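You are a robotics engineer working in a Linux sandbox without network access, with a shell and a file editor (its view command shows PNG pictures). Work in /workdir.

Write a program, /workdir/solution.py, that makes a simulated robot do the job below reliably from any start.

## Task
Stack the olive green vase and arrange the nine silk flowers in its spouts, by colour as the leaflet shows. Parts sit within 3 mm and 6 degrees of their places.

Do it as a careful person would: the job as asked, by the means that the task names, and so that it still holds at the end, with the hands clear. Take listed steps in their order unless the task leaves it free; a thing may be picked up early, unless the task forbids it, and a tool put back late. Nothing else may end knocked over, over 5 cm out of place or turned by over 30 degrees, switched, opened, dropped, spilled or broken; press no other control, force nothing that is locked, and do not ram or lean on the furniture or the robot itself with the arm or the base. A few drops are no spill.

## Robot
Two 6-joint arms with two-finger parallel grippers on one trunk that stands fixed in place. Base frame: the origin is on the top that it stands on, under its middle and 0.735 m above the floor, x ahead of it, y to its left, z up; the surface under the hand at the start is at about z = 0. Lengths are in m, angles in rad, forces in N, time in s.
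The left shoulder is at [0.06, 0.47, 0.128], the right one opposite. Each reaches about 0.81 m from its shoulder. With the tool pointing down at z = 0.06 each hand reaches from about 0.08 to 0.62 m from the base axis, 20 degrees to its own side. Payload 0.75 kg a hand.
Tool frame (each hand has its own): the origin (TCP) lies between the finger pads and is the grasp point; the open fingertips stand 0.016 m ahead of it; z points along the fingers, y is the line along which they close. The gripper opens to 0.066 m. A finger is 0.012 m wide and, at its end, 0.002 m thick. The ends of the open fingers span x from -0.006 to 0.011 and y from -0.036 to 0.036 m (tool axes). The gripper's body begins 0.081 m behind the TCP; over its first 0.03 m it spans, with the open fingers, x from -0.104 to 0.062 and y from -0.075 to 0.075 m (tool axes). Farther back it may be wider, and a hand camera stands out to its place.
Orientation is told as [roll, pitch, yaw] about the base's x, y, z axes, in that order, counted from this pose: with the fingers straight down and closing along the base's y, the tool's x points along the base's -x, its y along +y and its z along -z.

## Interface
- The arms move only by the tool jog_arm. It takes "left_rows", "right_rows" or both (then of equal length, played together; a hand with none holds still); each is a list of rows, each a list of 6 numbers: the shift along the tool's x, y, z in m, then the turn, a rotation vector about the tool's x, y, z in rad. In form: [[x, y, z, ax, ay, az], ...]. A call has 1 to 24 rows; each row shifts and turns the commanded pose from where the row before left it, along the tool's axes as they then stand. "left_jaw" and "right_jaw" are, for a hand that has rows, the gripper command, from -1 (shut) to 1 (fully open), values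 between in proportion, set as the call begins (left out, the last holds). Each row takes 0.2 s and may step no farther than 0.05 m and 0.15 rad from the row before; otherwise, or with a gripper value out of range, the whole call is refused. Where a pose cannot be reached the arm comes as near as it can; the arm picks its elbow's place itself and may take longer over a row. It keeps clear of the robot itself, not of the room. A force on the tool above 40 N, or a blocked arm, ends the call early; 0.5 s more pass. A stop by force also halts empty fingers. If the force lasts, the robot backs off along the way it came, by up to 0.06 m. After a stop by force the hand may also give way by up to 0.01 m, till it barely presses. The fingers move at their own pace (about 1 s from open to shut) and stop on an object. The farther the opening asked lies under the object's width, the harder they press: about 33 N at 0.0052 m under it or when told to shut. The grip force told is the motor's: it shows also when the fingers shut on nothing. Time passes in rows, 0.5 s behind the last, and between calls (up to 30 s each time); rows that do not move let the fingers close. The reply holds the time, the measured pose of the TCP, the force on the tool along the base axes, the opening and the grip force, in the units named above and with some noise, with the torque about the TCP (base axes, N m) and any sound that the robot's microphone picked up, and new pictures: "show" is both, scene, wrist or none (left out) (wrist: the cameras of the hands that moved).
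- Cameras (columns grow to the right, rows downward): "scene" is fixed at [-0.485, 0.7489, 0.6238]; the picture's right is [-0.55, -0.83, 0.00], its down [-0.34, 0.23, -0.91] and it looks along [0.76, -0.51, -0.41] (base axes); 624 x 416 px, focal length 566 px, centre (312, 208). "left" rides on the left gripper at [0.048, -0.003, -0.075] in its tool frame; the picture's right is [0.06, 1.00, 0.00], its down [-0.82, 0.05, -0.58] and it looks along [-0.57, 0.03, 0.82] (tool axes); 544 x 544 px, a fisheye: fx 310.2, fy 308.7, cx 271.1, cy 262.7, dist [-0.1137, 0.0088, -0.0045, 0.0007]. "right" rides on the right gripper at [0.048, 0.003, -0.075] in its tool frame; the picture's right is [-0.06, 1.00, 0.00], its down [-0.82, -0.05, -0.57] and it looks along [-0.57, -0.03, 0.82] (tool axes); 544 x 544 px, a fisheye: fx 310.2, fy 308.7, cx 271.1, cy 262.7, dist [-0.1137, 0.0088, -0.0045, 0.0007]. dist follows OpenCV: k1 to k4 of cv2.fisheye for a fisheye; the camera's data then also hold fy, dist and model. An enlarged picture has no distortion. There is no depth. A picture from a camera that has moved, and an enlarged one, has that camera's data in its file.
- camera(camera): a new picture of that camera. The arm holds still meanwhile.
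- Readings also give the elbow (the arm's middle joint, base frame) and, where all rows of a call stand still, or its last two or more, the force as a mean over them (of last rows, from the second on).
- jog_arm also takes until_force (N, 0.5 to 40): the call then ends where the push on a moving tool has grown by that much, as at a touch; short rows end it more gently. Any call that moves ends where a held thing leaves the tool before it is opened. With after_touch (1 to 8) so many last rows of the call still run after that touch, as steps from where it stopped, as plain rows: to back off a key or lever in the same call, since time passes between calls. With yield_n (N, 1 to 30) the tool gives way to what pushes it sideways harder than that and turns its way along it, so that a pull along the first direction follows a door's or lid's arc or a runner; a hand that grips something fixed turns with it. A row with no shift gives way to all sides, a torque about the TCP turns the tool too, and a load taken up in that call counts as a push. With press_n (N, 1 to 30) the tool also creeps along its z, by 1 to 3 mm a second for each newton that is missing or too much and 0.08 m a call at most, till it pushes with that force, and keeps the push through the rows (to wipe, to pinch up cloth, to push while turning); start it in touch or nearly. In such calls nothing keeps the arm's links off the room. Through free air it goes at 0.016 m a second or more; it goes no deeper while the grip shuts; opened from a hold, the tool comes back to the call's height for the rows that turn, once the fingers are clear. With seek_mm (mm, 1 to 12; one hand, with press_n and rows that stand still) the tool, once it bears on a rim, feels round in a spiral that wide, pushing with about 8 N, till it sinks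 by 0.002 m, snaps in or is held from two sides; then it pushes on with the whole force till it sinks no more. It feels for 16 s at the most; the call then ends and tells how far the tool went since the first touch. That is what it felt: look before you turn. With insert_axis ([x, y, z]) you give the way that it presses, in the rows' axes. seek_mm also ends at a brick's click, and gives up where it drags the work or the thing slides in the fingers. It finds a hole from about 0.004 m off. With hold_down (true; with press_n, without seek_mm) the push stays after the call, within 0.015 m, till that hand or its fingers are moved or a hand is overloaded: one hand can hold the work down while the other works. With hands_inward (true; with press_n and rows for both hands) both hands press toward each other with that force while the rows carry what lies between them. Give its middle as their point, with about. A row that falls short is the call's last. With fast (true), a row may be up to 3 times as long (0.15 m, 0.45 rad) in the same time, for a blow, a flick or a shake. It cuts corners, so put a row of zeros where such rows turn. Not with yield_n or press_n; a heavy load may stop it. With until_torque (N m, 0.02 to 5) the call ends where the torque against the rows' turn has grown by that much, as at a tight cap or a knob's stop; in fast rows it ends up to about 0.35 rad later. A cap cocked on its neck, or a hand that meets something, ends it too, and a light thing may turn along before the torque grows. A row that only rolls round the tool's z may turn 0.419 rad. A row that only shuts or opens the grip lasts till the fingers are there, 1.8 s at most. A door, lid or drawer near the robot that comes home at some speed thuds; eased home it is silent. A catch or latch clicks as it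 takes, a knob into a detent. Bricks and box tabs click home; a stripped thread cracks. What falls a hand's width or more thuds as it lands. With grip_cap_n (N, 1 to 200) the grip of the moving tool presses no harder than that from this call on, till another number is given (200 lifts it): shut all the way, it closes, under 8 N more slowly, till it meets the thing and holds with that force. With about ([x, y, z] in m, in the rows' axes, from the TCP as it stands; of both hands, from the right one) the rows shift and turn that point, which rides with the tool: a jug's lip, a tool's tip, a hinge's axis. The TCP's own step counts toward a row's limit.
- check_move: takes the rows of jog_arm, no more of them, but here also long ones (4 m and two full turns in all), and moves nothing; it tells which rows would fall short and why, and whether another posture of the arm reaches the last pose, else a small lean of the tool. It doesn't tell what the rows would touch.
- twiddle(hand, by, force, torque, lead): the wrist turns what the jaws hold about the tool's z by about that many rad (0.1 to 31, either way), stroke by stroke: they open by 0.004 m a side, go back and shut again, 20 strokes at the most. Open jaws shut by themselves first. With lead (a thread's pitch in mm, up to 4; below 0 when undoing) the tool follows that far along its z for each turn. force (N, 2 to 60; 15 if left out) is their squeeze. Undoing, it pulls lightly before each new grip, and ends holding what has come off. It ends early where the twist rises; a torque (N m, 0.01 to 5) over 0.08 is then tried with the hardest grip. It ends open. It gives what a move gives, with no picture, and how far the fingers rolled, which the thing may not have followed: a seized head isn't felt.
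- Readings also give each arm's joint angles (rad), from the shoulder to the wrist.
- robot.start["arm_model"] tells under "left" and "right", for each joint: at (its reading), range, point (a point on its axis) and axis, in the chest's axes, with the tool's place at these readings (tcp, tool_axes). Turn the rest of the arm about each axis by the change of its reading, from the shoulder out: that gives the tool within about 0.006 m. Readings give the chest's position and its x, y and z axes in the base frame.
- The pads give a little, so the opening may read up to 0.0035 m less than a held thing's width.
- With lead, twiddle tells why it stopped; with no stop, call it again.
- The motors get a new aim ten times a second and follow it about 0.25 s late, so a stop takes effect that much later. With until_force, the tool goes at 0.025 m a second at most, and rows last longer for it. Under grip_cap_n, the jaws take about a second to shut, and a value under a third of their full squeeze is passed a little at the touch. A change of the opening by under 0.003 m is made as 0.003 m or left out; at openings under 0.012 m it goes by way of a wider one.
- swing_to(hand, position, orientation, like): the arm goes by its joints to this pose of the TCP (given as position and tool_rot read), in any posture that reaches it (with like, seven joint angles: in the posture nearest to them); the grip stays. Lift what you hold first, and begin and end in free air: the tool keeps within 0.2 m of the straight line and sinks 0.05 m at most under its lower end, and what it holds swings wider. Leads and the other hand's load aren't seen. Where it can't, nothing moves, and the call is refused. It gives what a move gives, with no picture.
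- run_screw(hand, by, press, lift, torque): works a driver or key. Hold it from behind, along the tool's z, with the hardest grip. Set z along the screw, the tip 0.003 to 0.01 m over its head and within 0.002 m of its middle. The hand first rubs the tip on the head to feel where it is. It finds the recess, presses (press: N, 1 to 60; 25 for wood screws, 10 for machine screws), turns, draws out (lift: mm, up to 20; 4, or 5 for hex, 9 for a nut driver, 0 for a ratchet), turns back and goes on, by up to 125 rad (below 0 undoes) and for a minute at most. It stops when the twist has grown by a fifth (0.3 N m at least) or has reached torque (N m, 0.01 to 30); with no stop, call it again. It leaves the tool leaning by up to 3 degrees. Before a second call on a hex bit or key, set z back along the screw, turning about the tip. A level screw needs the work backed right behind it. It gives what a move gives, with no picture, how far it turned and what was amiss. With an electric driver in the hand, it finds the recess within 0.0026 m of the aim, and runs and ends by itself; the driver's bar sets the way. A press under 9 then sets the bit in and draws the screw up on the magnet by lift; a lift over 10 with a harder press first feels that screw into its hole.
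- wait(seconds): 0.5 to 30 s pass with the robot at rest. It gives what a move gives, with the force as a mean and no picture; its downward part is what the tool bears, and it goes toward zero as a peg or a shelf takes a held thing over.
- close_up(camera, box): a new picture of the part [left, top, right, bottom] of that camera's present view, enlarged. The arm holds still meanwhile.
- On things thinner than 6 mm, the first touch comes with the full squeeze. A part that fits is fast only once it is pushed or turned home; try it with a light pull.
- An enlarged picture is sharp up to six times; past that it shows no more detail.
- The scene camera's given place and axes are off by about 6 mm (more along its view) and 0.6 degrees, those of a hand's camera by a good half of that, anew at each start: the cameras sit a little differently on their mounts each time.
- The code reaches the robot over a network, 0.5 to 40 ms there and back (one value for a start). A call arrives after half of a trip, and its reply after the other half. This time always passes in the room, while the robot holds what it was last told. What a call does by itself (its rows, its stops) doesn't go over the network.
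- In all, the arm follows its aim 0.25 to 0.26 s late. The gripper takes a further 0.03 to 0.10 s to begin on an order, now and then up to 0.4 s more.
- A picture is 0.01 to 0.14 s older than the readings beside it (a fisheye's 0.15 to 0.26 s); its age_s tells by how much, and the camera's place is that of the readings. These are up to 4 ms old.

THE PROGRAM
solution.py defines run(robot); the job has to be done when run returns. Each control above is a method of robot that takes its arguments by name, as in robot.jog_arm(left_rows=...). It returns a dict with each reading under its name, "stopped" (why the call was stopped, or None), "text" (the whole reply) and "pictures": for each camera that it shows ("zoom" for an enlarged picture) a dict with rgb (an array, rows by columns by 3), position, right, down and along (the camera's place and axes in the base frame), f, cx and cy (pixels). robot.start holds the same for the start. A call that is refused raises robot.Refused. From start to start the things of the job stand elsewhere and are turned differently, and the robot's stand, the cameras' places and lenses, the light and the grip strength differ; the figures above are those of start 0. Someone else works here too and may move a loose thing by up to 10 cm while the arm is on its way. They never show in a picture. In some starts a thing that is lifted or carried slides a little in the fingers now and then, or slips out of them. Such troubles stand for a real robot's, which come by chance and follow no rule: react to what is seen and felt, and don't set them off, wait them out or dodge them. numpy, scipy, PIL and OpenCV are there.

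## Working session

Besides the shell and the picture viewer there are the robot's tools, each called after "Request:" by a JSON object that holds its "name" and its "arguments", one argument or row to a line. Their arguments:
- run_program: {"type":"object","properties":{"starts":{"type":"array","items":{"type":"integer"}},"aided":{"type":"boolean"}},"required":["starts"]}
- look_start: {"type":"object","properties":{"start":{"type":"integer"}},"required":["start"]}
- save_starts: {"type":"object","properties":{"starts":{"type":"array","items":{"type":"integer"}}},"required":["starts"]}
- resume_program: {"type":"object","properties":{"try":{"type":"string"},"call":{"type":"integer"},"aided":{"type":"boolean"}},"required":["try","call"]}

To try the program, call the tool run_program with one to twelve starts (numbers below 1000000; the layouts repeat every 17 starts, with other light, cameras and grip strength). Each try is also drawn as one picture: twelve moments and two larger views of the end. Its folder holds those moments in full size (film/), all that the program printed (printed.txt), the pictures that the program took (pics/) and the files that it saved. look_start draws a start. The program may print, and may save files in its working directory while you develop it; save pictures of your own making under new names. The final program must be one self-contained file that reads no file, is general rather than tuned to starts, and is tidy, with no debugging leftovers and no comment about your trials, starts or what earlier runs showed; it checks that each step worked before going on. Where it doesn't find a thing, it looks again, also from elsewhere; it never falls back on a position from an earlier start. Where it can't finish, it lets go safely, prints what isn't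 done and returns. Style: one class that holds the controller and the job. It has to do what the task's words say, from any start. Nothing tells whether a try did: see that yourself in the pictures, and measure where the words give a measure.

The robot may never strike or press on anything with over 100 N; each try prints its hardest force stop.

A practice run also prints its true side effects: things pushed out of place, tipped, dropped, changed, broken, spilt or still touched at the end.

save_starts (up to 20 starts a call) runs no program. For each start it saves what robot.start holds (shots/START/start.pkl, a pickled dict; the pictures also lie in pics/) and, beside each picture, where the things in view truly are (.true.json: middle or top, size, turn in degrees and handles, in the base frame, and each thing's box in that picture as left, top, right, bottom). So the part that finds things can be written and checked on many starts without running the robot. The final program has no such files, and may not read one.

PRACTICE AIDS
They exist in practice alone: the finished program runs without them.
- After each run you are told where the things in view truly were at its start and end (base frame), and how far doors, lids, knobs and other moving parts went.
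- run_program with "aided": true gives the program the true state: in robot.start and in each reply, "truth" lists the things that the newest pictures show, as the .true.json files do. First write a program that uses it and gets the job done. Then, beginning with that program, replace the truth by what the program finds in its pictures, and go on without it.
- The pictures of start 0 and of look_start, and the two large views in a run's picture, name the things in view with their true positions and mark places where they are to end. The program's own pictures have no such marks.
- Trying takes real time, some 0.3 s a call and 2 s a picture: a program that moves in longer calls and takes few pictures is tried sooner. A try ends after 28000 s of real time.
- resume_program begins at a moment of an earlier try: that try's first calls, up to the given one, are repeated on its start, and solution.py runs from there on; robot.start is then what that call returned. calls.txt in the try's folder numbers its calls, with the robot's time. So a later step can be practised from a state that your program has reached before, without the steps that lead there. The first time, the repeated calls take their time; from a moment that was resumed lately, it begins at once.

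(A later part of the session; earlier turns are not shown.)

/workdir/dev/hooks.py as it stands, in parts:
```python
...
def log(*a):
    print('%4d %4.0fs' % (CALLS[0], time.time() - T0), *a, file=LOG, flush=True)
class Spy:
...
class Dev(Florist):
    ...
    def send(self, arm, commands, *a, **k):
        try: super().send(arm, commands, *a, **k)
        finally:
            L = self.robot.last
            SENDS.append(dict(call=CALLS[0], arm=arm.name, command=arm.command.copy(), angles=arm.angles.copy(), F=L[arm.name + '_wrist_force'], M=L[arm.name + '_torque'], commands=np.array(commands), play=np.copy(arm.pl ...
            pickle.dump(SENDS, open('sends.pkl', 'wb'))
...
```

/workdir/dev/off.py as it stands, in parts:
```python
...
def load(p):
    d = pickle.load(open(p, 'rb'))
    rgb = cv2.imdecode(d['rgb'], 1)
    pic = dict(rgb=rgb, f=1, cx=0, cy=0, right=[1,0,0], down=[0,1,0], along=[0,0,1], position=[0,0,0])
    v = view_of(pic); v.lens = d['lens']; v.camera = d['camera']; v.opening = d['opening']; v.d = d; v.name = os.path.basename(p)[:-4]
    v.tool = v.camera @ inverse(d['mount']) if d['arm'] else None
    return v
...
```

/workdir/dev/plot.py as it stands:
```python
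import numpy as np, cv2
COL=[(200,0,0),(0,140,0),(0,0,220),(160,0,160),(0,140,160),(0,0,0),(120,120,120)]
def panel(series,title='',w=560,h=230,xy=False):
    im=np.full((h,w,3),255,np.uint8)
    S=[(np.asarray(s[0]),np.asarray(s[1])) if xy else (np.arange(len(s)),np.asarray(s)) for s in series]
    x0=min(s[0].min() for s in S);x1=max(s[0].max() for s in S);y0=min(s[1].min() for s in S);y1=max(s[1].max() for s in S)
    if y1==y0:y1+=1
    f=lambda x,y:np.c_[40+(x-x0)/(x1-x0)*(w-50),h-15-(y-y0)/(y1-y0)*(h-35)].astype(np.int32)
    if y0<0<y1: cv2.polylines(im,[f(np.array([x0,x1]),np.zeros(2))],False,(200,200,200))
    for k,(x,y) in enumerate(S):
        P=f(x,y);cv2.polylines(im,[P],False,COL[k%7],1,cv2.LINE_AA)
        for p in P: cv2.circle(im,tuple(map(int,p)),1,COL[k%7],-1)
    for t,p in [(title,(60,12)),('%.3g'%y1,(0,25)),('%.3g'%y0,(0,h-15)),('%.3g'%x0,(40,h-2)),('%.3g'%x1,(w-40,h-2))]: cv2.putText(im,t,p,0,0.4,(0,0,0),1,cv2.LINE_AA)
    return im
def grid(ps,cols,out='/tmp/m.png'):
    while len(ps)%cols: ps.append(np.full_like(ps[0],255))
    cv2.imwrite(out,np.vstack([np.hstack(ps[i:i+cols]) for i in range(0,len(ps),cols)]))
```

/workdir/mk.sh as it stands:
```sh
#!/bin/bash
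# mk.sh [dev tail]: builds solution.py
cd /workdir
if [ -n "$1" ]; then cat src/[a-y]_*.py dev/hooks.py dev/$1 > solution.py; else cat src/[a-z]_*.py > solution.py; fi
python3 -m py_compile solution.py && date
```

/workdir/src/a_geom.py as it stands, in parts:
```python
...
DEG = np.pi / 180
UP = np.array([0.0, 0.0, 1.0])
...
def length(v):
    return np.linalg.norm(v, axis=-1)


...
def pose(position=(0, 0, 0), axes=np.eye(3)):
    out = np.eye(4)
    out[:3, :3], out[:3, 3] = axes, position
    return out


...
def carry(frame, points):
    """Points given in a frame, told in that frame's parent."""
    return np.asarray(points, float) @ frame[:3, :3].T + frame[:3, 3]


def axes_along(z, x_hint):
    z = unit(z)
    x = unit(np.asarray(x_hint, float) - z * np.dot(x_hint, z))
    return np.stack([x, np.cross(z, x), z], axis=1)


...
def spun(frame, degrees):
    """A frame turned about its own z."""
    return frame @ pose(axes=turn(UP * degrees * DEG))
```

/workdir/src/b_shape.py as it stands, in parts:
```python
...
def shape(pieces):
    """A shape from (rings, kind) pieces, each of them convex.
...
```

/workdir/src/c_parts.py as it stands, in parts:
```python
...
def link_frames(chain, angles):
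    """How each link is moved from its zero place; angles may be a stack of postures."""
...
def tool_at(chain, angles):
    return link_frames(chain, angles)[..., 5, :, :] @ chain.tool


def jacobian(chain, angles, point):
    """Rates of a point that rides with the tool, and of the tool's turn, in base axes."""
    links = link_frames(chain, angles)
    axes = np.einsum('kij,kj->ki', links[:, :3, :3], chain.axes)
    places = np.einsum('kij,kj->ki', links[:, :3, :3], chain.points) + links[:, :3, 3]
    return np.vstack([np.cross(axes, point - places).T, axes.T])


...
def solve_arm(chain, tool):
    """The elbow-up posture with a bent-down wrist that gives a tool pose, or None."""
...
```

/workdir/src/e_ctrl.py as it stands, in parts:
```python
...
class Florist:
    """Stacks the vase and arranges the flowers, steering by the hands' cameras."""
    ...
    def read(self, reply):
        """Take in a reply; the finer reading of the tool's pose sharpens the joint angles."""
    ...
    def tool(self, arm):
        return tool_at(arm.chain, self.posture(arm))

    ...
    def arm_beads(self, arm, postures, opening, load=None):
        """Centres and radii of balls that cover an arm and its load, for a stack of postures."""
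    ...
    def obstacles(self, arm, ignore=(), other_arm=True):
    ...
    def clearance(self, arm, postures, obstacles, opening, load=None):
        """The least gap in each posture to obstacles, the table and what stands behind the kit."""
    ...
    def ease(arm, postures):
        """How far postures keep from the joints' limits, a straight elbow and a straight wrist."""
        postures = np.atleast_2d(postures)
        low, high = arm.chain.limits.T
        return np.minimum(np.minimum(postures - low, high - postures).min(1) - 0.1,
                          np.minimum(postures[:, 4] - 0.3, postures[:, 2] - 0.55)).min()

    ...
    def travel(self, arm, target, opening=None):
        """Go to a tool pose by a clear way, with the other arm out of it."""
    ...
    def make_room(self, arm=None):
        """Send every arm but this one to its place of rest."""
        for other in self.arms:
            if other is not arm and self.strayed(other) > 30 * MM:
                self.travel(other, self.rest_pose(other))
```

View /tmp/m.png

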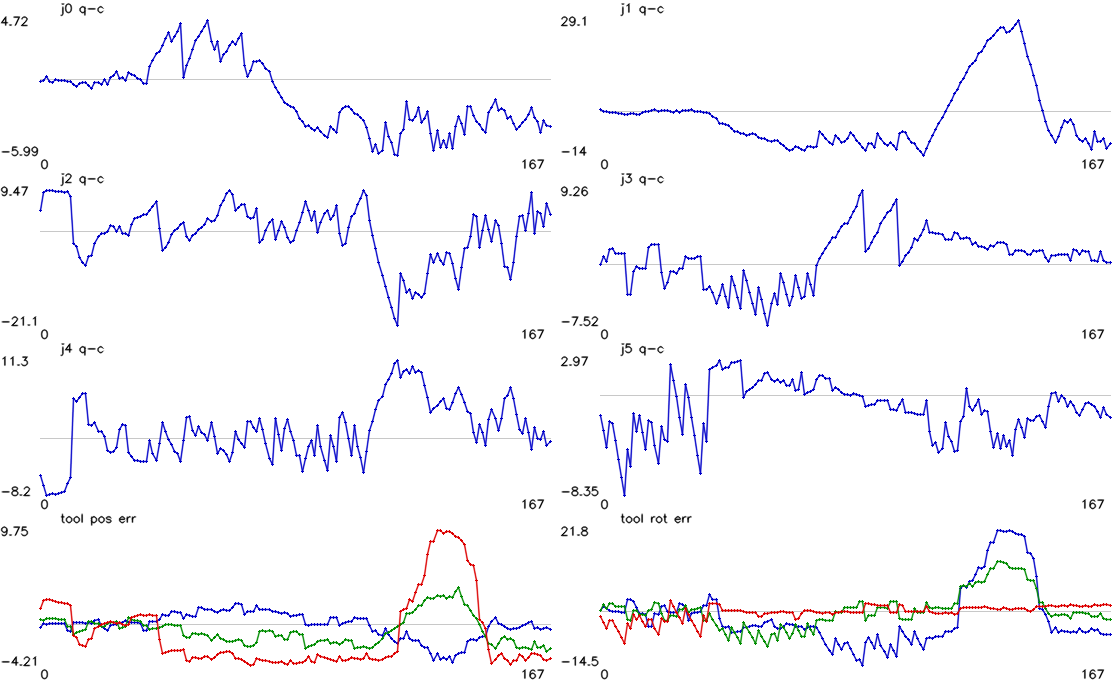

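```bash
cd /workdir && cat > /tmp/p.py <<'E'
exec(open('/workdir/dev/off.py').read()); sys.path.insert(0,'/workdir/dev')
D=pickle.load(open('runs/015_start3/D.pkl','rb'))
A=np.array([x[0] for x in D]); c=np.array([x[1] for x in D]); q=np.array([x[2] for x in D]); T=np.array([x[3] for x in D])
print(c[0]/DEG)
for k in list(range(0,36))+list(range(104,140)): print(k, 'c',np.round((c[k]-c[0])*1e3).astype(int), 'q',np.round((q[k]-c[0])*1e3).astype(int), (T[k,:3,3]-A[k,:3,3])*1e3)
E
python3 /tmp/p.py; cat start0/pics/000_left.json | head -30 | tr -d ' \n'; python3 -c "
import pickle,glob
s=pickle.load(open(sorted(glob.glob('/workdir/shots/*/start.pkl'))[0],'rb')); print(s.keys()); print(s['text'][:1500])"
```

```text
[ 61.   22.   51.4   0.  107.2  61. ]
0 c [0 0 0 0 0 0] q [ 0  1  5  0 -5 -2] [ 0.3  0.5 -1.7]
1 c [0 0 0 0 0 2] q [ 0  0  9  1 -7 -1] [-0.1  0.3 -2.5]
2 c [0 0 0 0 0 3] q [ 0  0  9  0 -8 -1] [ 0.1  0.5 -2.6]
3 c [0 0 0 0 0 5] q [ 0  0  9  2 -8  2] [-0.1  0.6 -2.6]
4 c [0 0 0 0 0 6] q [ 0  0  9  2 -8  4] [-0.1  0.5 -2.5]
5 c [0 0 0 0 0 8] q [ 0 -1  9  1 -8  4] [-0.1  0.6 -2.4]
6 c [0 0 0 0 0 9] q [ 0 -1  9  1 -8  4] [-0.   0.5 -2.3]
7 c [ 0  0  0  0  0 11] q [ 0 -1  9  1 -8  4] [-0.1  0.5 -2.2]
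8 c [ 0  0  0  0  0 12] q [ 0 -1  9  1 -8  4] [-0.1  0.4 -2.1]
9 c [ 0  0  0  0  0 14] q [ 0 -1  9 -4 -6  9] [ 0.7 -0.3 -2.2]
10 c [ 0  0  0  0  0 15] q [ 0 -1  8 -4 -6  9] [ 0.7 -0.3 -2. ]
11 c [ 0  0  0  0  0 17] q [ 0 -1 -3 -1  6 15] [-0.2 -1.   1.1]
12 c [ 0  0  0  0  0 18] q [-1 -1 -3  0  5 15] [-0.2 -0.8  1.4]
13 c [ 0  0  0  0  0 20] q [ 0 -1 -6  0  6 18] [-0.2 -0.7  2.1]
14 c [ 0  0  0  0  0 21] q [ 0  0 -7  0  7 18] [-0.2 -0.6  2.2]
15 c [ 0  0  0  0  0 23] q [ 0  0 -8  0  6 18] [-0.1 -0.5  2.3]
16 c [ 0  0  0  0  0 24] q [ 0  0 -6  2  2 22] [-0.1  0.3  1.6]
17 c [ 0  0  0  0  0 26] q [-1  0 -5  2  2 23] [-0.1  0.3  1.5]
18 c [ 0  0  0  0  0 27] q [ 0  1 -3  2  2 23] [-0.4  0.1  0.4]
19 c [ 0  0  0  0  0 29] q [ 0  0 -1  2  1 23] [-0.4  0.1  0.3]
20 c [ 0  0  0  0  0 30] q [ 0  0  0 -1  1 27] [ 0.2 -0.3  0. ]
21 c [ 0  0  0  0  0 32] q [ 0  0  0 -3  0 28] [ 0.5 -0.2 -0. ]
22 c [ 0  0  0  0  0 33] q [ 0  0  0 -2 -2 29] [ 0.6  0.  -0.2]
23 c [ 0  0  0  0  0 35] q [ 0  0  1 -1 -2 37] [ 0.1  0.2 -0.3]
24 c [ 0  0  0  0  0 36] q [ 0  0  1 -1 -2 37] [ 0.   0.2 -0.2]
25 c [ 0  0  0  0  0 38] q [ 1  0  0 -1 -1 37] [-0.   0.3 -0.1]
26 c [ 0  0  0  0  0 39] q [ 0  0  1 -1  1 37] [-0.2 -0.4 -0.2]
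27 c [ 0  0  0  0  0 41] q [ 0  0  0  0  2 37] [-0.2 -0.3  0. ]
28 c [ 0  0  0  0  0 42] q [ 0  0  0  1  2 43] [-0.4 -0.2  0.1]
29 c [ 0  0  0  0  0 44] q [ 1  0 -1  1 -2 43] [-0.2  0.7  0.1]
30 c [ 0  0  0  0  0 45] q [ 0  0  2  1 -3 43] [-0.2  0.5 -0.7]
31 c [ 0  0  0  0  0 47] q [ 0  0  3  1 -3 43] [-0.2  0.4 -0.8]
32 c [ 0  0  0  0  0 48] q [ 0  0  3  1 -3 43] [-0.1  0.4 -0.9]
33 c [ 0  0  0  0  0 50] q [ 0  0  4  1 -3 43] [-0.1  0.3 -1. ]
34 c [ 0  0  0  0  0 51] q [ 0  0  4 -3 -3 49] [ 0.6 -0.2 -0.9]
35 c [ 0  0  0  0  0 53] q [ 0  0  4 -3 -3 49] [ 0.6 -0.2 -0.9]
104 c [ -11   69 -110   28  109   50] q [ -14   57 -104   31  108   49] [-0.5 -2.2  3.7]
105 c [ -11   71 -112   28  111   50] q [ -14   58 -105   31  108   49] [-0.5 -2.1  3.8]
106 c [ -11   72 -115   27  113   50] q [ -14   58 -105   31  108   49] [-0.5 -2.   3.7]
107 c [ -11   74 -117   26  115   50] q [ -14   62 -109   32  114   50] [-0.5 -2.2  3.1]
108 c [  -9   72 -114   26  114   52] q [ -14   63 -112   30  116   49] [ 0.2 -2.3  3.7]
109 c [  -8   70 -112   26  114   53] q [ -14   63 -113   30  116   49] [ 0.8 -2.2  3.7]
110 c [  -7   69 -109   27  113   54] q [ -12   63 -113   30  117   50] [ 0.7 -1.9  3.8]
111 c [  -5   67 -107   27  112   56] q [ -11   63 -114   31  117   51] [ 1.2 -1.8  3.8]
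112 c [  -4   66 -104   27  111   57] q [ -10   64 -114   31  117   53] [ 1.3 -1.3  3.6]
113 c [  -3   64 -102   27  110   58] q [  -6   64 -114   30  118   56] [ 0.6 -0.7  3.5]
114 c [ -1  62 -99  27 109  60] q [  -6   64 -114   30  117   56] [ 1.3 -0.7  3.4]
115 c [  0  61 -97  27 108  61] q [  -5   64 -114   30  117   57] [ 1.6 -0.5  3.2]
116 c [  1  59 -94  27 107  62] q [  -4   65 -114   31  118   58] [ 2.  -0.4  2.9]
117 c [  3  58 -92  27 106  64] q [  -3   64 -113   31  117   59] [ 2.1 -0.2  2.7]
118 c [  4  56 -89  27 105  65] q [  0  65 -99  31 114  63] [ 1.4 -0.2 -1.4]
119 c [  6  54 -87  28 104  67] q [  2  65 -98  31 114  65] [ 1.3  0.  -1.6]
120 c [  7  53 -84  28 103  68] q [  5  65 -98  31 113  69] [ 0.7  1.  -1.7]
121 c [  8  51 -82  28 103  69] q [  5  65 -95  31 112  68] [ 1.4  0.9 -2.7]
122 c [ 10  50 -80  28 102  71] q [  6  65 -95  30 112  69] [ 1.6  1.  -2.6]
123 c [ 11  48 -77  28 101  72] q [  8  65 -91  31 110  71] [ 1.6  1.2 -3.5]
124 c [ 12  47 -75  28 100  73] q [ 10  65 -89  30 110  73] [ 1.5  1.6 -4.3]
125 c [ 14  45 -73  28  99  75] q [ 10  64 -88  30 109  73] [ 2.1  1.5 -4.4]
126 c [ 15  44 -70  28  98  76] q [ 12  64 -84  30 106  75] [ 2.2  2.  -5.3]
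127 c [ 16  42 -68  28  97  78] q [ 14  65 -77  30 103  76] [ 2.   2.2 -7.5]
128 c [ 18  41 -66  29  97  79] q [ 14  64 -71  31 100  76] [ 2.7  2.  -8.9]
129 c [ 19  39 -64  29  96  80] q [ 14  64 -71  31 100  76] [ 3.3  1.9 -9. ]
130 c [ 21  38 -61  29  95  82] q [ 16  64 -66  32 100  79] [  2.6   2.2 -10.1]
131 c [ 22  36 -59  29  94  83] q [ 17  63 -66  32 100  79] [  3.2   2.  -10.1]
132 c [ 23  35 -57  29  93  85] q [ 18  62 -65  32  99  81] [ 3.   2.2 -9.8]
133 c [ 25  34 -55  29  93  86] q [ 19  59 -60  32  97  82] [ 3.1  1.9 -9.9]
134 c [ 26  32 -53  29  92  87] q [ 22  57 -58  31  96  84] [ 2.9  2.1 -9.9]
135 c [ 27  31 -51  29  91  89] q [ 22  57 -58  31  96  84] [ 3.5  2.  -9.8]
136 c [ 29  29 -48  29  90  90] q [ 25  57 -59  31  97  87] [ 2.9  2.7 -9.5]
137 c [ 30  28 -46  30  90  92] q [ 27  57 -59  31  97  89] [ 2.6  3.1 -9.4]
138 c [ 31  31 -51  30  91  92] q [ 27  56 -59  31  98  90] [ 2.5  2.2 -9. ]
139 c [ 31  34 -56  30  93  93] q [ 27  56 -60  31  98  89] [ 2.5  1.4 -8.5]
{"position":[0.264,0.1656,0.3495],"right":[-0.06,0.9982,0.0085],"down":[0.8201,0.0444,0.5705],"along":[0.569,0.0412,-0.8213],"f":310.2,"cx":271.1,"cy":262.7,"fy":308.7,"dist":[-0.1137,0.0088,-0.0045,0.0007],"model":"fisheye","age_s":0.203}dict_keys(['stopped', 'text', 'time', 'left_position', 'left_tool_rot', 'left_wrist_force', 'left_torque', 'left_opening', 'left_grasp_force', 'left_joint angles', 'left_elbow', 'right_position', 'right_tool_rot', 'right_wrist_force', 'right_torque', 'right_opening', 'right_grasp_force', 'right_joint angles', 'right_elbow', 'chest position', 'chest axes', 'pictures', 'arm_model'])
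time: 0.0
left_position: [0.3116, 0.169, 0.2753]
left_tool_rot: [0.007, 0.007, 0.0]
left_wrist_force: [0.5, 0.2, -0.1]
left_torque: [0.0, 0.02, -0.01]
left_opening: 0.0659
left_grasp_force: 0.1
left_joint angles: [0.874, 0.138, 0.0, 1.239, 0.002, 1.777, 0.873]
left_elbow: [0.124, 0.3929, 0.417]
right_position: [0.3334, -0.1194, 0.2452]
right_tool_rot: [-0.012, 0.009, 0.002]
right_wrist_force: [-0.1, -0.2, -0.1]
right_torque: [0.01, -0.02, -0.02]
right_opening: 0.0659
right_grasp_force: 0.2
right_joint angles: [0.908, 0.325, 0.0, 1.073, 0.0, 1.758, 0.906]
right_elbow: [0.154, -0.3499, 0.3929]
chest position: [0.0001, -0.0001, 0.1281]
chest axes: [[1.0, 0.0, 0.0], [0.0, 1.0, 0.0], [0.0, 0.0, 1.0]]
```

```bash
cd /workdir && cat > /tmp/p.py <<'E'
exec(open('/workdir/dev/off.py').read()); sys.path.insert(0,'/workdir/dev')
from plot import *
S=pickle.load(open('runs/014_start3/sends.pkl','rb'))[1:]
chain=S[-1]['chain']
c=np.array([s['command'] for s in S]); q=np.array([s['angles'] for s in S])
tau=np.array([jacobian(chain,s['angles'],tool_at(chain,s['angles'])[:3,3]).T@np.r_[s['F'],s['M']] for s in S])
ps=[]
for k in range(6):
    ps+=[panel([(q-c)[:,k]*1e3],'j%d q-c'%k,h=150),panel([tau[:,k]],'j%d tau'%k,h=150)]
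grid(ps,2)
E
python3 /tmp/p.py
```

```text
(no output)
```

View /tmp/m.png

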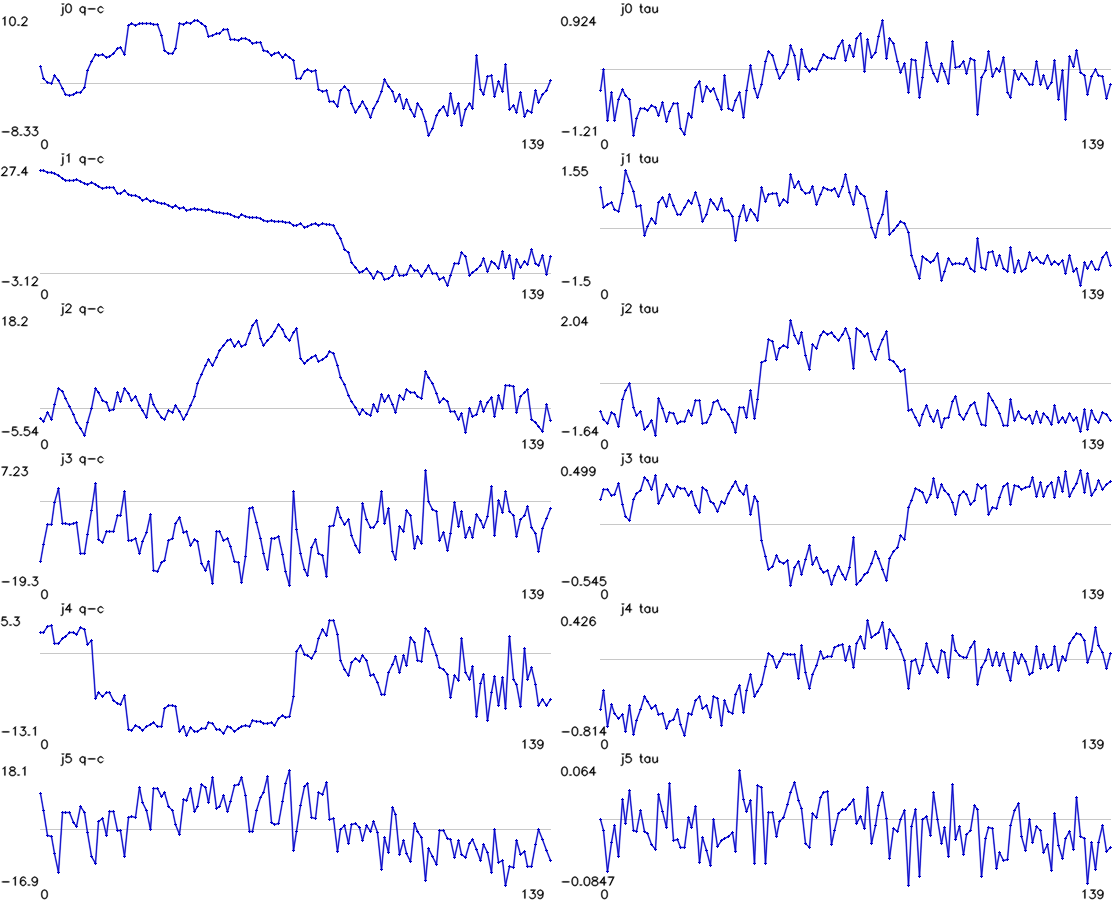

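```bash
cd /workdir && cat > /tmp/p.py <<'E'
exec(open('/workdir/dev/off.py').read())
import warnings; warnings.simplefilter('ignore')
D=pickle.load(open('runs/014_start3/D.pkl','rb'))
S=pickle.load(open('runs/014_start3/sends.pkl','rb'))
chain=S[-1]['chain']
Q = np.array([43, -20, 115, 95, 42, -92]) * DEG
d=np.array([x[0] for x in D]); a=np.array([x[1] for x in D])
T=tool_at(chain,Q+d*1e-3)
Ji=np.array([np.linalg.inv(jacobian(chain,Q+x*1e-3,t[:3,3]))[:,3:] for x,t in zip(d,T)])
sig=np.diff((a-d)[:,3:],axis=0); sig-=sig.mean(0); sig=sig.ravel()/np.linalg.norm(sig)
def rq(x,s): return np.round(x/s)*s
G=Rotation.create_group('O').as_matrix()
psi=np.r_[np.arange(0,360,15)*DEG, np.arange(0,2*np.pi,0.004)]
W=Rotation.from_rotvec(psi[:,None]*UP).as_matrix()
out=[]
for gi,F in enumerate(G):
    R=(W[:,None]@T[None,:,:3,:3]@F); r=Rotation.from_matrix(R.reshape(-1,3,3))
    for name,new in (('rv',lambda:Rotation.from_rotvec(rq(r.as_rotvec(),.01))),('q5',lambda:Rotation.from_quat(rq(r.as_quat(),.005))),('q10',lambda:Rotation.from_quat(rq(r.as_quat(),.01))),('xyz',lambda:Rotation.from_euler('xyz',rq(r.as_euler('xyz'),.01)))):
        e=(new()*r.inv()).as_rotvec().reshape(len(psi),-1,3)@W   # back into the base frame
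        p=np.diff(np.einsum('kij,nkj->nki',Ji[:,3:],e),axis=1).reshape(len(psi),-1)
        c=p@sig/np.linalg.norm(p,axis=1); b=c.argmax(); out.append((round(c[b],2),name,gi,round(psi[b]/DEG,2)))
print(sorted(out,reverse=True)[:10])
E
time python3 /tmp/p.py 2>&1 | tail -20
```

```text
[(np.float64(0.38), 'rv', 13, np.float64(303.9)), (np.float64(0.37), 'q5', 10, np.float64(112.53)), (np.float64(0.37), 'q5', 9, np.float64(112.53)), (np.float64(0.37), 'q5', 7, np.float64(112.53)), (np.float64(0.37), 'q5', 4, np.float64(112.53)), (np.float64(0.36), 'rv', 9, np.float64(341.94)), (np.float64(0.36), 'rv', 1, np.float64(336.21)), (np.float64(0.36), 'rv', 0, np.float64(134.99)), (np.float64(0.36), 'q5', 21, np.float64(341.25)), (np.float64(0.36), 'q5', 20, np.float64(341.25))]
real	0m32.985s
user	0m42.717s
sys	0m0.204s
```

```bash
cd /workdir && cat > dev/t3.py <<'E'
def run(robot):
    f = Florist(Spy(robot))
    rng = np.random.default_rng(int(robot.start['left_position'][0] * 1e4))
    D = []
    for arm in f.arms:
        f.make_room(arm)
        n = 0
        while n < 16:
            lean = rng.uniform(0, 100) * DEG; az = rng.uniform(-180, 180) * DEG
            z = [np.sin(lean) * np.cos(az), np.sin(lean) * np.sin(az), -np.cos(lean)]
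            T = spun(pose([rng.uniform(0.15, 0.42), arm.side * rng.uniform(-0.08, 0.32), rng.uniform(0.27, 0.33)], axes_along(z, -UP)), rng.uniform(-40, 40))
            Q = solve_arm(arm.chain, T)
            if Q is None or f.ease(arm, Q) < 0.05: continue
            if f.clearance(arm, [Q], f.obstacles(arm), 0.066)[0] < 0.05: continue
            if (lambda c, r: (c[0, :, 2] - r).min())(*f.arm_beads(arm, [Q], 0.066)) < 0.07 or (lambda c, r: (c[0, :-6, 2] - r[:-6]).min())(*f.arm_beads(arm, [Q], 0.066)) < 0.19: continue
            try: f.travel(arm, T)
            except f.Setback as e: log(e); continue
            n += 1
            s = rng.choice([-1, 1], 6)
            for sign, size, rows in ((1, 0.07, 3), (1, 0.015, 2), (-1, 0.09, 3), (-1, 0.015, 2)):
                c0, q0 = arm.command.copy(), arm.angles.copy()
                c = arm.command + sign * s * size * np.array([.6, 1, .8, .6, .6, .6])
                f.send(arm, list(np.linspace(c0, c, rows + 1)[1:]) + [c])
                D.append(dict(arm=arm.name, chain=arm.chain, c0=c0, q0=q0, c=c, q=arm.angles.copy(), size=size))
    pickle.dump(D, open('D.pkl', 'wb'))
E
./mk.sh t3.py
```

```text
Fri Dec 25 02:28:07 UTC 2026
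```

Request:
{"name": "run_program", "arguments": {
  "starts": [3,6]
}}

```text
start 3: the program ran to its end; ended at 397 s after 190 calls; force stops 0; side effects: none; picture: runs/016_start3/film.png
truly, at the start (base frame, m): vase tier middle [0.186, 0.137, 0.057], turned -78.0 degrees; vase neck middle [0.254, -0.206, 0.047], turned -78.0 degrees; silk marigold middle [0.344, 0.309, 0.067], turned -78.0 degrees; silk marigold middle [0.362, -0.229, 0.067], turned -78.0 degrees; silk marigold middle [0.292, -0.336, 0.067], turned -78.0 degrees; silk marigold middle [0.281, 0.198, 0.067], turned -78.0 degrees; silk daisy middle [0.458, -0.301, 0.067], turned -78.0 degrees; silk daisy middle [0.158, 0.269, 0.067], turned -78.0 degrees; silk daisy middle [0.251, 0.289, 0.067], turned -78.0 degrees; silk daisy middle [0.458, -0.205, 0.067], turned -78.0 degrees; silk marigold middle [0.373, 0.218, 0.067], turned -78.0 degrees; spouted vase middle [0.252, -0.028, 0.059], turned -78.0 degrees; flower kit board middle [0.335, -0.01, 0.02], turned -78.0 degrees; leaflet middle [0.566, 0.431, 0.133], turned -84.0 degrees
truly, at the end (base frame, m): vase tier middle [0.186, 0.137, 0.057], turned -78.0 degrees; vase neck middle [0.254, -0.206, 0.047], turned -78.0 degrees; silk marigold middle [0.344, 0.309, 0.067], turned -78.0 degrees; silk marigold middle [0.362, -0.229, 0.067], turned -78.0 degrees; silk marigold middle [0.281, 0.198, 0.067], turned -78.0 degrees; silk daisy middle [0.458, -0.301, 0.067], turned -78.0 degrees; silk daisy middle [0.158, 0.269, 0.067], turned -78.0 degrees; silk daisy middle [0.251, 0.289, 0.067], turned -78.0 degrees; silk daisy middle [0.458, -0.205, 0.067], turned -78.0 degrees; silk marigold middle [0.373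, 0.218, 0.067], turned -78.0 degrees; spouted vase middle [0.252, -0.028, 0.059], turned -78.0 degrees; leaflet middle [0.566, 0.431, 0.133], turned -84.0 degrees; flower kit board middle [0.335, -0.01, 0.02], turned -78.0 degrees

start 6: the program ran to its end; ended at 407 s after 188 calls; force stops 0; side effects: none; picture: runs/016_start6/film.png
truly, at the start (base frame, m): vase tier middle [0.186, 0.137, 0.057], turned -78.0 degrees; vase neck middle [0.254, -0.206, 0.047], turned -78.0 degrees; silk marigold middle [0.344, 0.309, 0.067], turned -78.0 degrees; silk marigold middle [0.362, -0.229, 0.067], turned -78.0 degrees; silk marigold middle [0.292, -0.336, 0.067], turned -78.0 degrees; silk marigold middle [0.281, 0.198, 0.067], turned -78.0 degrees; silk daisy middle [0.458, -0.301, 0.067], turned -78.0 degrees; silk daisy middle [0.158, 0.269, 0.067], turned -78.0 degrees; silk daisy middle [0.251, 0.289, 0.067], turned -78.0 degrees; silk daisy middle [0.458, -0.205, 0.067], turned -78.0 degrees; silk marigold middle [0.373, 0.218, 0.067], turned -78.0 degrees; spouted vase middle [0.252, -0.028, 0.059], turned -78.0 degrees; flower kit board middle [0.335, -0.01, 0.02], turned -78.0 degrees; leaflet middle [0.558, 0.421, 0.133], turned -82.0 degrees
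truly, at the end (base frame, m): vase tier middle [0.186, 0.137, 0.057], turned -78.0 degrees; vase neck middle [0.254, -0.206, 0.047], turned -78.0 degrees; silk marigold middle [0.344, 0.309, 0.067], turned -78.0 degrees; silk marigold middle [0.362, -0.229, 0.067], turned -78.0 degrees; silk marigold middle [0.292, -0.336, 0.067], turned -78.0 degrees; silk marigold middle [0.281, 0.198, 0.067], turned -78.0 degrees; silk daisy middle [0.458, -0.301, 0.067], turned -78.0 degrees; silk daisy middle [0.158, 0.269, 0.067], turned -78.0 degrees; silk daisy middle [0.251, 0.289, 0.067], turned -78.0 degrees; silk daisy middle [0.458, -0.205, 0.067], turned -78.0 degrees; silk marigold middle [0.373, 0.218, 0.067], turned -78.0 degrees; spouted vase middle [0.252, -0.028, 0.059], turned -78.0 degrees; leaflet middle [0.558, 0.421, 0.133], turned -82.0 degrees; flower kit board middle [0.335, -0.01, 0.02], turned -78.0 degrees
```

```bash
cd /workdir && cat > /tmp/p.py <<'E'
exec(open('/workdir/dev/off.py').read()); sys.path.insert(0,'/workdir/dev')
from plot import *
def levers(chain,q):
    L=link_frames(chain,q); sh,el,wr=chain.points[[1,2,4]]; tcp=chain.tool[:3,3]
    P=[carry(L[1],(sh+el)/2),carry(L[2],(el+wr)/2),carry(L[5],wr+0.45*(tcp-wr))]
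    out=np.zeros((6,3))
    for i,(p,last) in enumerate(zip(P,(1,2,5))):
        out[:last+1,i]=-jacobian(chain,q,p)[2,:last+1]
    return out
ims=[]
for st in (3,6):
  D=pickle.load(open('runs/016_start%d/D.pkl'%st,'rb'))
  for arm in ('left','right'):
    E=[d for d in D if d['arm']==arm]
    u=np.array([d['c']-d['q'] for d in E])*1e3; s=np.sign([d['c']-d['c0'] for d in E]); big=np.array([d['size']>.05 for d in E])
    g=np.array([levers(d['chain'],d['q'])@[0.7,0.7,1.0] for d in E])
    print(st,arm)
    for k in range(6):
        A=np.c_[np.ones(len(u)),g[:,k],s[:,k],s[:,k]*np.abs(g[:,k]),s[:,k]*big]
        x=np.linalg.lstsq(A,u[:,k],rcond=1e-6)[0]; r=u[:,k]-A@x
        print('  j%d const %.1f sag %.1f fric %.1f +load %.1f big %.1f | rms %.1f max %.1f  g %.2f..%.2f'%(k,*x,r.std(),np.abs(r).max(),g[:,k].min(),g[:,k].max()))
    if arm=='left':
      for k in (1,2,4):
        im=np.full((230,370,3),255,np.uint8); lo,hi=u[:,k].min(),u[:,k].max()
        for a,b,c,e in zip(g[:,k],u[:,k],s[:,k],big): cv2.circle(im,(int(20+(a-g[:,k].min())/np.ptp(g[:,k])*330),int(215-(b-lo)/(hi-lo)*200)),3,(0,0,200) if c>0 else (200,0,0),-1 if e else 1)
        cv2.putText(im,'j%d u %.0f..%.0f'%(k,lo,hi),(5,12),0,.4,(0,0,0)); ims.append(im)
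grid(ims,3)
E
python3 /tmp/p.py
```

```text
3 left
  j0 const -6.9 sag -0.0 fric 2.0 +load 0.0 big 0.3 | rms 6.3 max 14.6  g 0.00..0.00
  j1 const 11.3 sag -35.7 fric 8.2 +load 18.6 big -0.5 | rms 4.6 max 12.1  g 0.11..0.81
  j2 const 0.2 sag 3.7 fric 8.7 +load -1.5 big -1.3 | rms 8.8 max 33.3  g 0.36..0.48
  j3 const 7.8 sag 0.6 fric 2.4 +load 41.9 big -1.5 | rms 4.0 max 13.7  g -0.08..0.08
  j4 const -4.1 sag -29.8 fric 2.6 +load 55.1 big -1.1 | rms 6.1 max 15.4  g -0.03..0.08
  j5 const -8.9 sag -322037.5 fric 1.7 +load 50473.8 big 2.0 | rms 5.7 max 13.6  g -0.00..-0.00
3 right
  j0 const 4.0 sag -0.0 fric 1.0 +load 0.0 big 0.0 | rms 8.8 max 26.5  g 0.00..0.00
  j1 const 8.1 sag -22.4 fric 8.9 +load 11.7 big 0.6 | rms 3.9 max 12.7  g 0.16..0.84
  j2 const 21.0 sag -54.3 fric 10.4 +load -7.1 big -0.7 | rms 6.6 max 20.5  g 0.33..0.48
  j3 const -4.8 sag 68.4 fric 5.0 +load -34.3 big 0.2 | rms 12.9 max 47.0  g -0.07..0.08
  j4 const -3.1 sag 58.4 fric 3.6 +load -12.2 big 0.2 | rms 5.5 max 12.4  g -0.05..0.08
  j5 const 9.1 sag -193182.8 fric 5.3 +load -93250.1 big -0.4 | rms 12.2 max 41.9  g 0.00..0.00
6 left
  j0 const -2.6 sag 0.0 fric 2.2 +load 0.0 big -0.0 | rms 5.8 max 16.2  g 0.00..0.00
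  j1 const 11.8 sag -32.9 fric 8.9 +load 14.1 big -0.9 | rms 3.4 max 8.8  g 0.16..0.76
  j2 const 7.6 sag -24.8 fric 7.5 +load -2.3 big -1.0 | rms 4.8 max 10.0  g 0.34..0.47
  j3 const 4.0 sag 40.9 fric 2.6 +load 0.7 big 0.5 | rms 5.5 max 15.6  g -0.08..0.08
  j4 const -3.2 sag 31.5 fric 3.5 +load 1.0 big 0.0 | rms 4.2 max 9.2  g -0.04..0.06
  j5 const -1.3 sag -27846.0 fric 2.4 +load -8045.3 big -1.1 | rms 6.4 max 18.2  g -0.00..0.00
6 right
  j0 const 0.9 sag 0.0 fric 2.5 +load 0.0 big 0.0 | rms 8.5 max 21.2  g 0.00..0.00
  j1 const 15.4 sag -28.4 fric 9.6 +load 12.8 big 0.3 | rms 5.1 max 13.9  g -0.03..0.74
  j2 const 7.3 sag -28.3 fric 3.4 +load 7.2 big 0.6 | rms 5.3 max 14.2  g 0.31..0.49
  j3 const 1.2 sag 34.5 fric 2.1 +load 25.5 big -1.4 | rms 12.1 max 61.2  g -0.08..0.08
  j4 const -3.4 sag 121.2 fric 4.8 +load -51.7 big -0.0 | rms 5.8 max 13.3  g -0.05..0.07
  j5 const 0.2 sag 40427.3 fric 2.6 +load -84623.6 big 0.0 | rms 11.0 max 55.4  g -0.00..0.00
```

View /tmp/m.png

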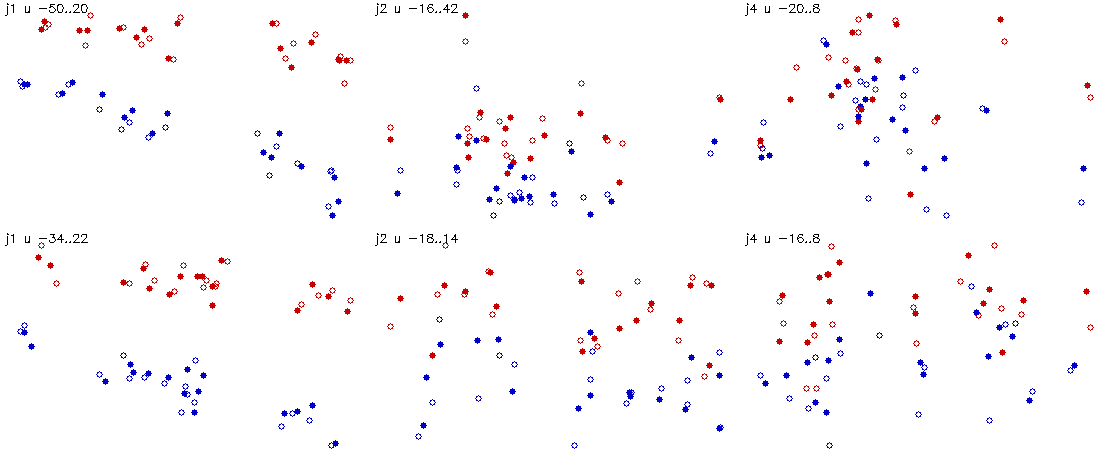

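```bash
cd /workdir && cat > /tmp/p.py <<'E'
exec(open('/workdir/dev/off.py').read())
for st in (3,):
  D=pickle.load(open('runs/016_start%d/D.pkl'%st,'rb'))
  for arm in ('left','right'):
    E=[d for d in D if d['arm']==arm]
    for i in range(0,len(E),4):
        G=E[i:i+4]; ch=G[0]['chain']
        u=np.mean([d['q']-d['c'] for d in G],0); c=G[0]['c']; v=u.copy(); v[1]=0
        A=tool_at(ch,c); e=jacobian(ch,c,A[:3,3])@v
        print(arm[0],np.round(c/DEG).astype(int),'q-c',np.round(u*1e3).astype(int),'base',np.round(e*1e3).astype(int),'tool',np.round(np.r_[e[:3]@A[:3,:3],e[3:]@A[:3,:3]]*1e3).astype(int))
E
python3 /tmp/p.py
```

```text
l [ 64 -21 118 -67  57  80] q-c [ 4  1  6 -5  3  5] base [-1  0 -2  4 -1  0] tool [ 2  0  0 -2  0  3]
l [ 56  -7  93 -14  94  50] q-c [ 8 -1  0 -7  5  8] base [-1  0  0  6 -4  1] tool [ 1  0 -1 -6 -3 -1]
l [ 63  21  58 -19 100  50] q-c [ 5 11  0 -7  2  2] base [-1  0  0  4 -5 -1] tool [ 1  0 -1 -5 -4  1]
l [ 57 -41 112  -1  75  -7] q-c [ 15  -6   4 -16   0  15] base [-1  0 -1  6 -4  3] tool [ 1 -1  1 -7  4  2]
l [  20   13   69   43  103 -122] q-c [-3  9 -3 -3  3  0] base [ 1  2  0  3 -2  1] tool [ 1 -1 -1  1  3 -1]
l [ 58  28  39   6  98 -12] q-c [  6  24 -26 -12  16   5] base [ -1   1   7  -3 -14   2] tool [ -1  -1  -7 -12  -7   2]
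l [ 51  12  74 -10  93  42] q-c [ 1  4  3 -5  3  3] base [ 0  1 -1  7  0  2] tool [ 1  1  1 -7  1 -1]
l [ 46 -24 108  35  86 -60] q-c [ 2 -2  1 -8 -2  3] base [ 1  0 -1  5 -5  2] tool [ 1  1  1 -4  6 -1]
l [ 81  26  84 -85  73 106] q-c [ 3 16 -1 -7  6 -2] base [-1  0  2  3 -9  0] tool [-2  0 -1 -1 -8  4]
l [ 57  15  64 -13  37 -20] q-c [  2  18 -11  -7  10   0] base [ 0  0  4  2 -6  2] tool [-2  2 -2 -5  0  5]
l [ 90 -10 108 -57 111  85] q-c [11  9 -1 -8 11  7] base [ -2   0   2   0 -12   0] tool [  0   1  -3  -2 -11  -5]
l [  50  -29   94    6  103 -121] q-c [ 17  -2  -1 -11  -1  11] base [-1 -1  0  4 -7 -1] tool [-1  1  0  3  7  3]
l [ 58 -38 115 -10 102  59] q-c [ 15  -6   2 -10   1  14] base [-1  0  0  6 -7  1] tool [ 1  0  0 -6 -8  0]
l [ 72 -15 105 -55  88  80] q-c [15  4  4 -8 11  9] base [-3 -1  0  5 -7 -1] tool [ 2  0 -3 -2 -8  3]
l [  27  -29  118   66   89 -127] q-c [ 3 -7  6 -7 -5 -4] base [ 0  0 -3  6 -2  0] tool [ 2 -2  1  4  5 -1]
l [ 56  11  70 -20  81  82] q-c [  7  14 -11  -7  12   5] base [-2 -1  4  2 -5  2] tool [ 0 -1 -4  0 -5 -1]
r [ 82   6  79 -25  66  43] q-c [ 4  4  3 -6  3  4] base [-1  0 -1 -5 -4 -1] tool [ 1  0  0  5  0 -3]
r [  46  -25  137 -114   35  120] q-c [-2 -1  3 -1 -3  8] base [ 0  0 -1  5  5  0] tool [ 1  0  0 -1  4  6]
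r [ 83   0  75 -12  73  19] q-c [  7  -2  10 -10   1   7] base [ -1  -1  -4 -10  -5  -2] tool [ 3  1  2  8  7 -4]
r [ 77  22  81 -81  44 119] q-c [-1 10  4 -1 -2  0] base [ 0  0 -2 -3  1  1] tool [ 1 -1  0  1  2 -3]
r [ 80  34  36   1 105 -56] q-c [ 2  9  0 -7  0  0] base [ 0  0  0 -1 -7  0] tool [0 0 0 4 5 0]
r [ 23 -16  89   4  85 -54] q-c [-16   2   4  16   0 -13] base [ 1 -2 -1  9  6  1] tool [ 2 -1  1 -8 -7  3]
r [ 63  21  61 -40 108 104] q-c [-3 11 -9  3  4 -5] base [ 0  0  2  5  3 -1] tool [-2  0 -1  0  6  2]
r [   5  -21  125   64  117 -148] q-c [-12   2   2   3  13  -8] base [ 0 -2  1 10  2  0] tool [-1  1 -2  6 -7 -5]
r [ 50  16  50   8 101 -67] q-c [ -3  12 -11   5   7   0] base [ 0 -1  3  6  0  0] tool [ 0  0 -3  2 -5  0]
r [ 48   7  97  91  35 -64] q-c [-4  6 -3 -6  4 12] base [ 1 -1  1  0  6  0] tool [-1 -1 -1  0  1  5]
r [ 85  -3  89 -57  69  65] q-c [ 5  6 -1 -2  7  1] base [-1  0  0 -3 -2 -1] tool [ 0  0 -1  3  0 -2]
r [ 84   1 111 -74 103 121] q-c [ 3 -2  3  0  2  4] base [-1  0 -1  0 -2  0] tool [ 1 -1 -1  0 -2  1]
r [ 52  -9 106   1  25  15] q-c [ -9   1   5  22   2 -22] base [ 1 -2 -3 -3  7  0] tool [ 2 -3  1  0  7  3]
r [  11  -13  104   40   86 -110] q-c [-17   3   7  13   9 -16] base [ 0 -3  0 12  6  0] tool [  2   1  -2   2 -13   2]
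r [ 94   5  96 -74  52 123] q-c [ 5  4  7 -8  4  4] base [-1 -1 -2 -5 -7  1] tool [ 2 -1 -1  1 -3 -8]
r [ 38 -42 121 -21  34  -6] q-c [-21  -8  10  38 -10 -32] base [ 1 -2 -4  2 10  2] tool [ 4  0  2 -7  5  5]
```

```bash
cd /workdir && cat > /tmp/p.py <<'E'
exec(open('/workdir/dev/off.py').read())
def levers(chain,q):
    L=link_frames(chain,q); sh,el,wr=chain.points[[1,2,4]]; tcp=chain.tool[:3,3]
    P=[carry(L[1],(sh+el)/2),carry(L[2],(el+wr)/2),carry(L[5],wr+0.45*(tcp-wr))]
    out=np.zeros((6,3))
    for i,(p,last) in enumerate(zip(P,(1,2,5))):
        out[:last+1,i]=-jacobian(chain,q,p)[2,:last+1]
    return out
names='f0 f1 f2 f3 f4 l1 l2 l4 s1 s2 s3 s4 c1 c2'.split()
def design(E):
    A,b=[],[]
    for d in E:
        ch=d['chain']; T=tool_at(ch,d['q']); J=jacobian(ch,d['q'],T[:3,3])[:3]
        s=np.sign(d['c']-d['c0']); g=levers(ch,d['q'])@[0.7,0.7,1.0]
        cols=[J[:,k]*s[k] for k in range(5)]+[J[:,k]*s[k]*abs(g[k]) for k in (1,2,4)]+[J[:,k]*g[k] for k in (1,2,3,4)]+[J[:,1],J[:,2]]
        A.append(np.array(cols).T); b.append((tool_at(ch,d['c'])[:3,3]-T[:3,3])*1e3)
    return np.vstack(A),np.hstack(b)
ALL=[]
print(names)
for st in (3,6):
  D=pickle.load(open('runs/016_start%d/D.pkl'%st,'rb'))
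  for arm in ('left','right'):
    E=[d for d in D if d['arm']==arm]; ALL+=E
    A,b=design(E); x=np.linalg.lstsq(np.vstack([A,0.03*np.eye(A.shape[1])]),np.r_[b,np.zeros(A.shape[1])])[0]
    r=length((b-A@x).reshape(-1,3)); print(st,arm[0],x,'rms %.2f max %.2f'%(np.sqrt((r**2).mean()),r.max()))
A,b=design(ALL)
for use in (names,'f0 f1 f2 f3 f4 l1 s1 s2 c1 c2'.split(),'f0 f1 f2 f3 f4 l1 s1 s2 c1'.split(),'f0 f1 f2 f3 f4 l1 s1 s2'.split()):
    I=[names.index(u) for u in use]; x=np.linalg.lstsq(A[:,I],b)[0]
    R=(b-A[:,I]@x).reshape(-1,3); r=length(R); print(dict(zip(use,x.round(1).tolist())),'rms %.2f max %.2f'%(np.sqrt((r**2).mean()),r.max()), 'within posture %.2f'%np.sqrt(((R.reshape(-1,4,3)-R.reshape(-1,4,3).mean(1,keepdims=True))**2).sum(2).mean()*4/3), R.reshape(4,-1,3).mean(1).tolist().__repr__()[:0], np.round(R.reshape(4,-1,3).mean(1),1).tolist())
E
python3 /tmp/p.py
```

```text
['f0', 'f1', 'f2', 'f3', 'f4', 'l1', 'l2', 'l4', 's1', 's2', 's3', 's4', 'c1', 'c2']
3 l [   1.9    7.9   10.3    3.2    4.3   17.6   -7.5   -7.4  -23.9  -43.5 -106.2   17.2    8.    18.2] rms 1.90 max 4.16
3 r [  2.1   7.    5.1   0.1   3.6  16.2   3.7  -5.8 -19.  -53.  -70.1 -27.9   7.2  21.5] rms 2.11 max 4.03
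6 l [  3.1   8.1   6.9   2.9   2.3  14.7  -0.3  17.7 -21.3 -51.1 -81.2  -7.9   7.3  20.5] rms 1.58 max 2.61
6 r [  2.4   8.2   2.1   1.2   2.6  15.5  11.7  15.2 -27.1 -39.4 -67.8 -41.5  15.7  14.5] rms 2.05 max 4.18
{'f0': 2.4, 'f1': 7.6, 'f2': 4.5, 'f3': 1.8, 'f4': 3.4, 'l1': 16.2, 'l2': 5.8, 'l4': 1.0, 's1': -24.7, 's2': -60.3, 's3': -117.4, 's4': -17.1, 'c1': 10.7, 'c2': 24.8} rms 2.14 max 5.47 within posture 1.36  [[0.4, 0.8, 0.5], [-0.5, 0.6, -0.1], [0.3, 0.4, 0.5], [0.6, 1.3, -1.0]]
{'f0': 2.4, 'f1': 7.5, 'f2': 7.0, 'f3': 1.9, 'f4': 3.4, 'l1': 16.4, 's1': -23.6, 's2': -36.9, 'c1': 9.6, 'c2': 13.4} rms 2.30 max 5.39 within posture 1.36  [[0.5, 0.8, 0.4], [-0.3, 0.8, -0.0], [0.4, 0.2, 0.7], [0.6, 1.4, -1.0]]
{'f0': 2.4, 'f1': 7.5, 'f2': 7.0, 'f3': 1.9, 'f4': 3.4, 'l1': 16.4, 's1': -22.9, 's2': -5.9, 'c1': 9.3} rms 2.34 max 5.82 within posture 1.36  [[0.5, 0.8, 0.3], [-0.3, 0.7, -0.0], [0.3, 0.3, 0.6], [0.5, 1.3, -1.2]]
{'f0': 2.4, 'f1': 7.1, 'f2': 6.9, 'f3': 1.8, 'f4': 3.3, 'l1': 16.8, 's1': -9.4, 's2': -1.9} rms 2.61 max 7.24 within posture 1.37  [[0.8, 0.3, 0.2], [0.1, 1.1, -0.0], [0.7, -0.3, 0.3], [1.0, 1.9, -1.6]]
```

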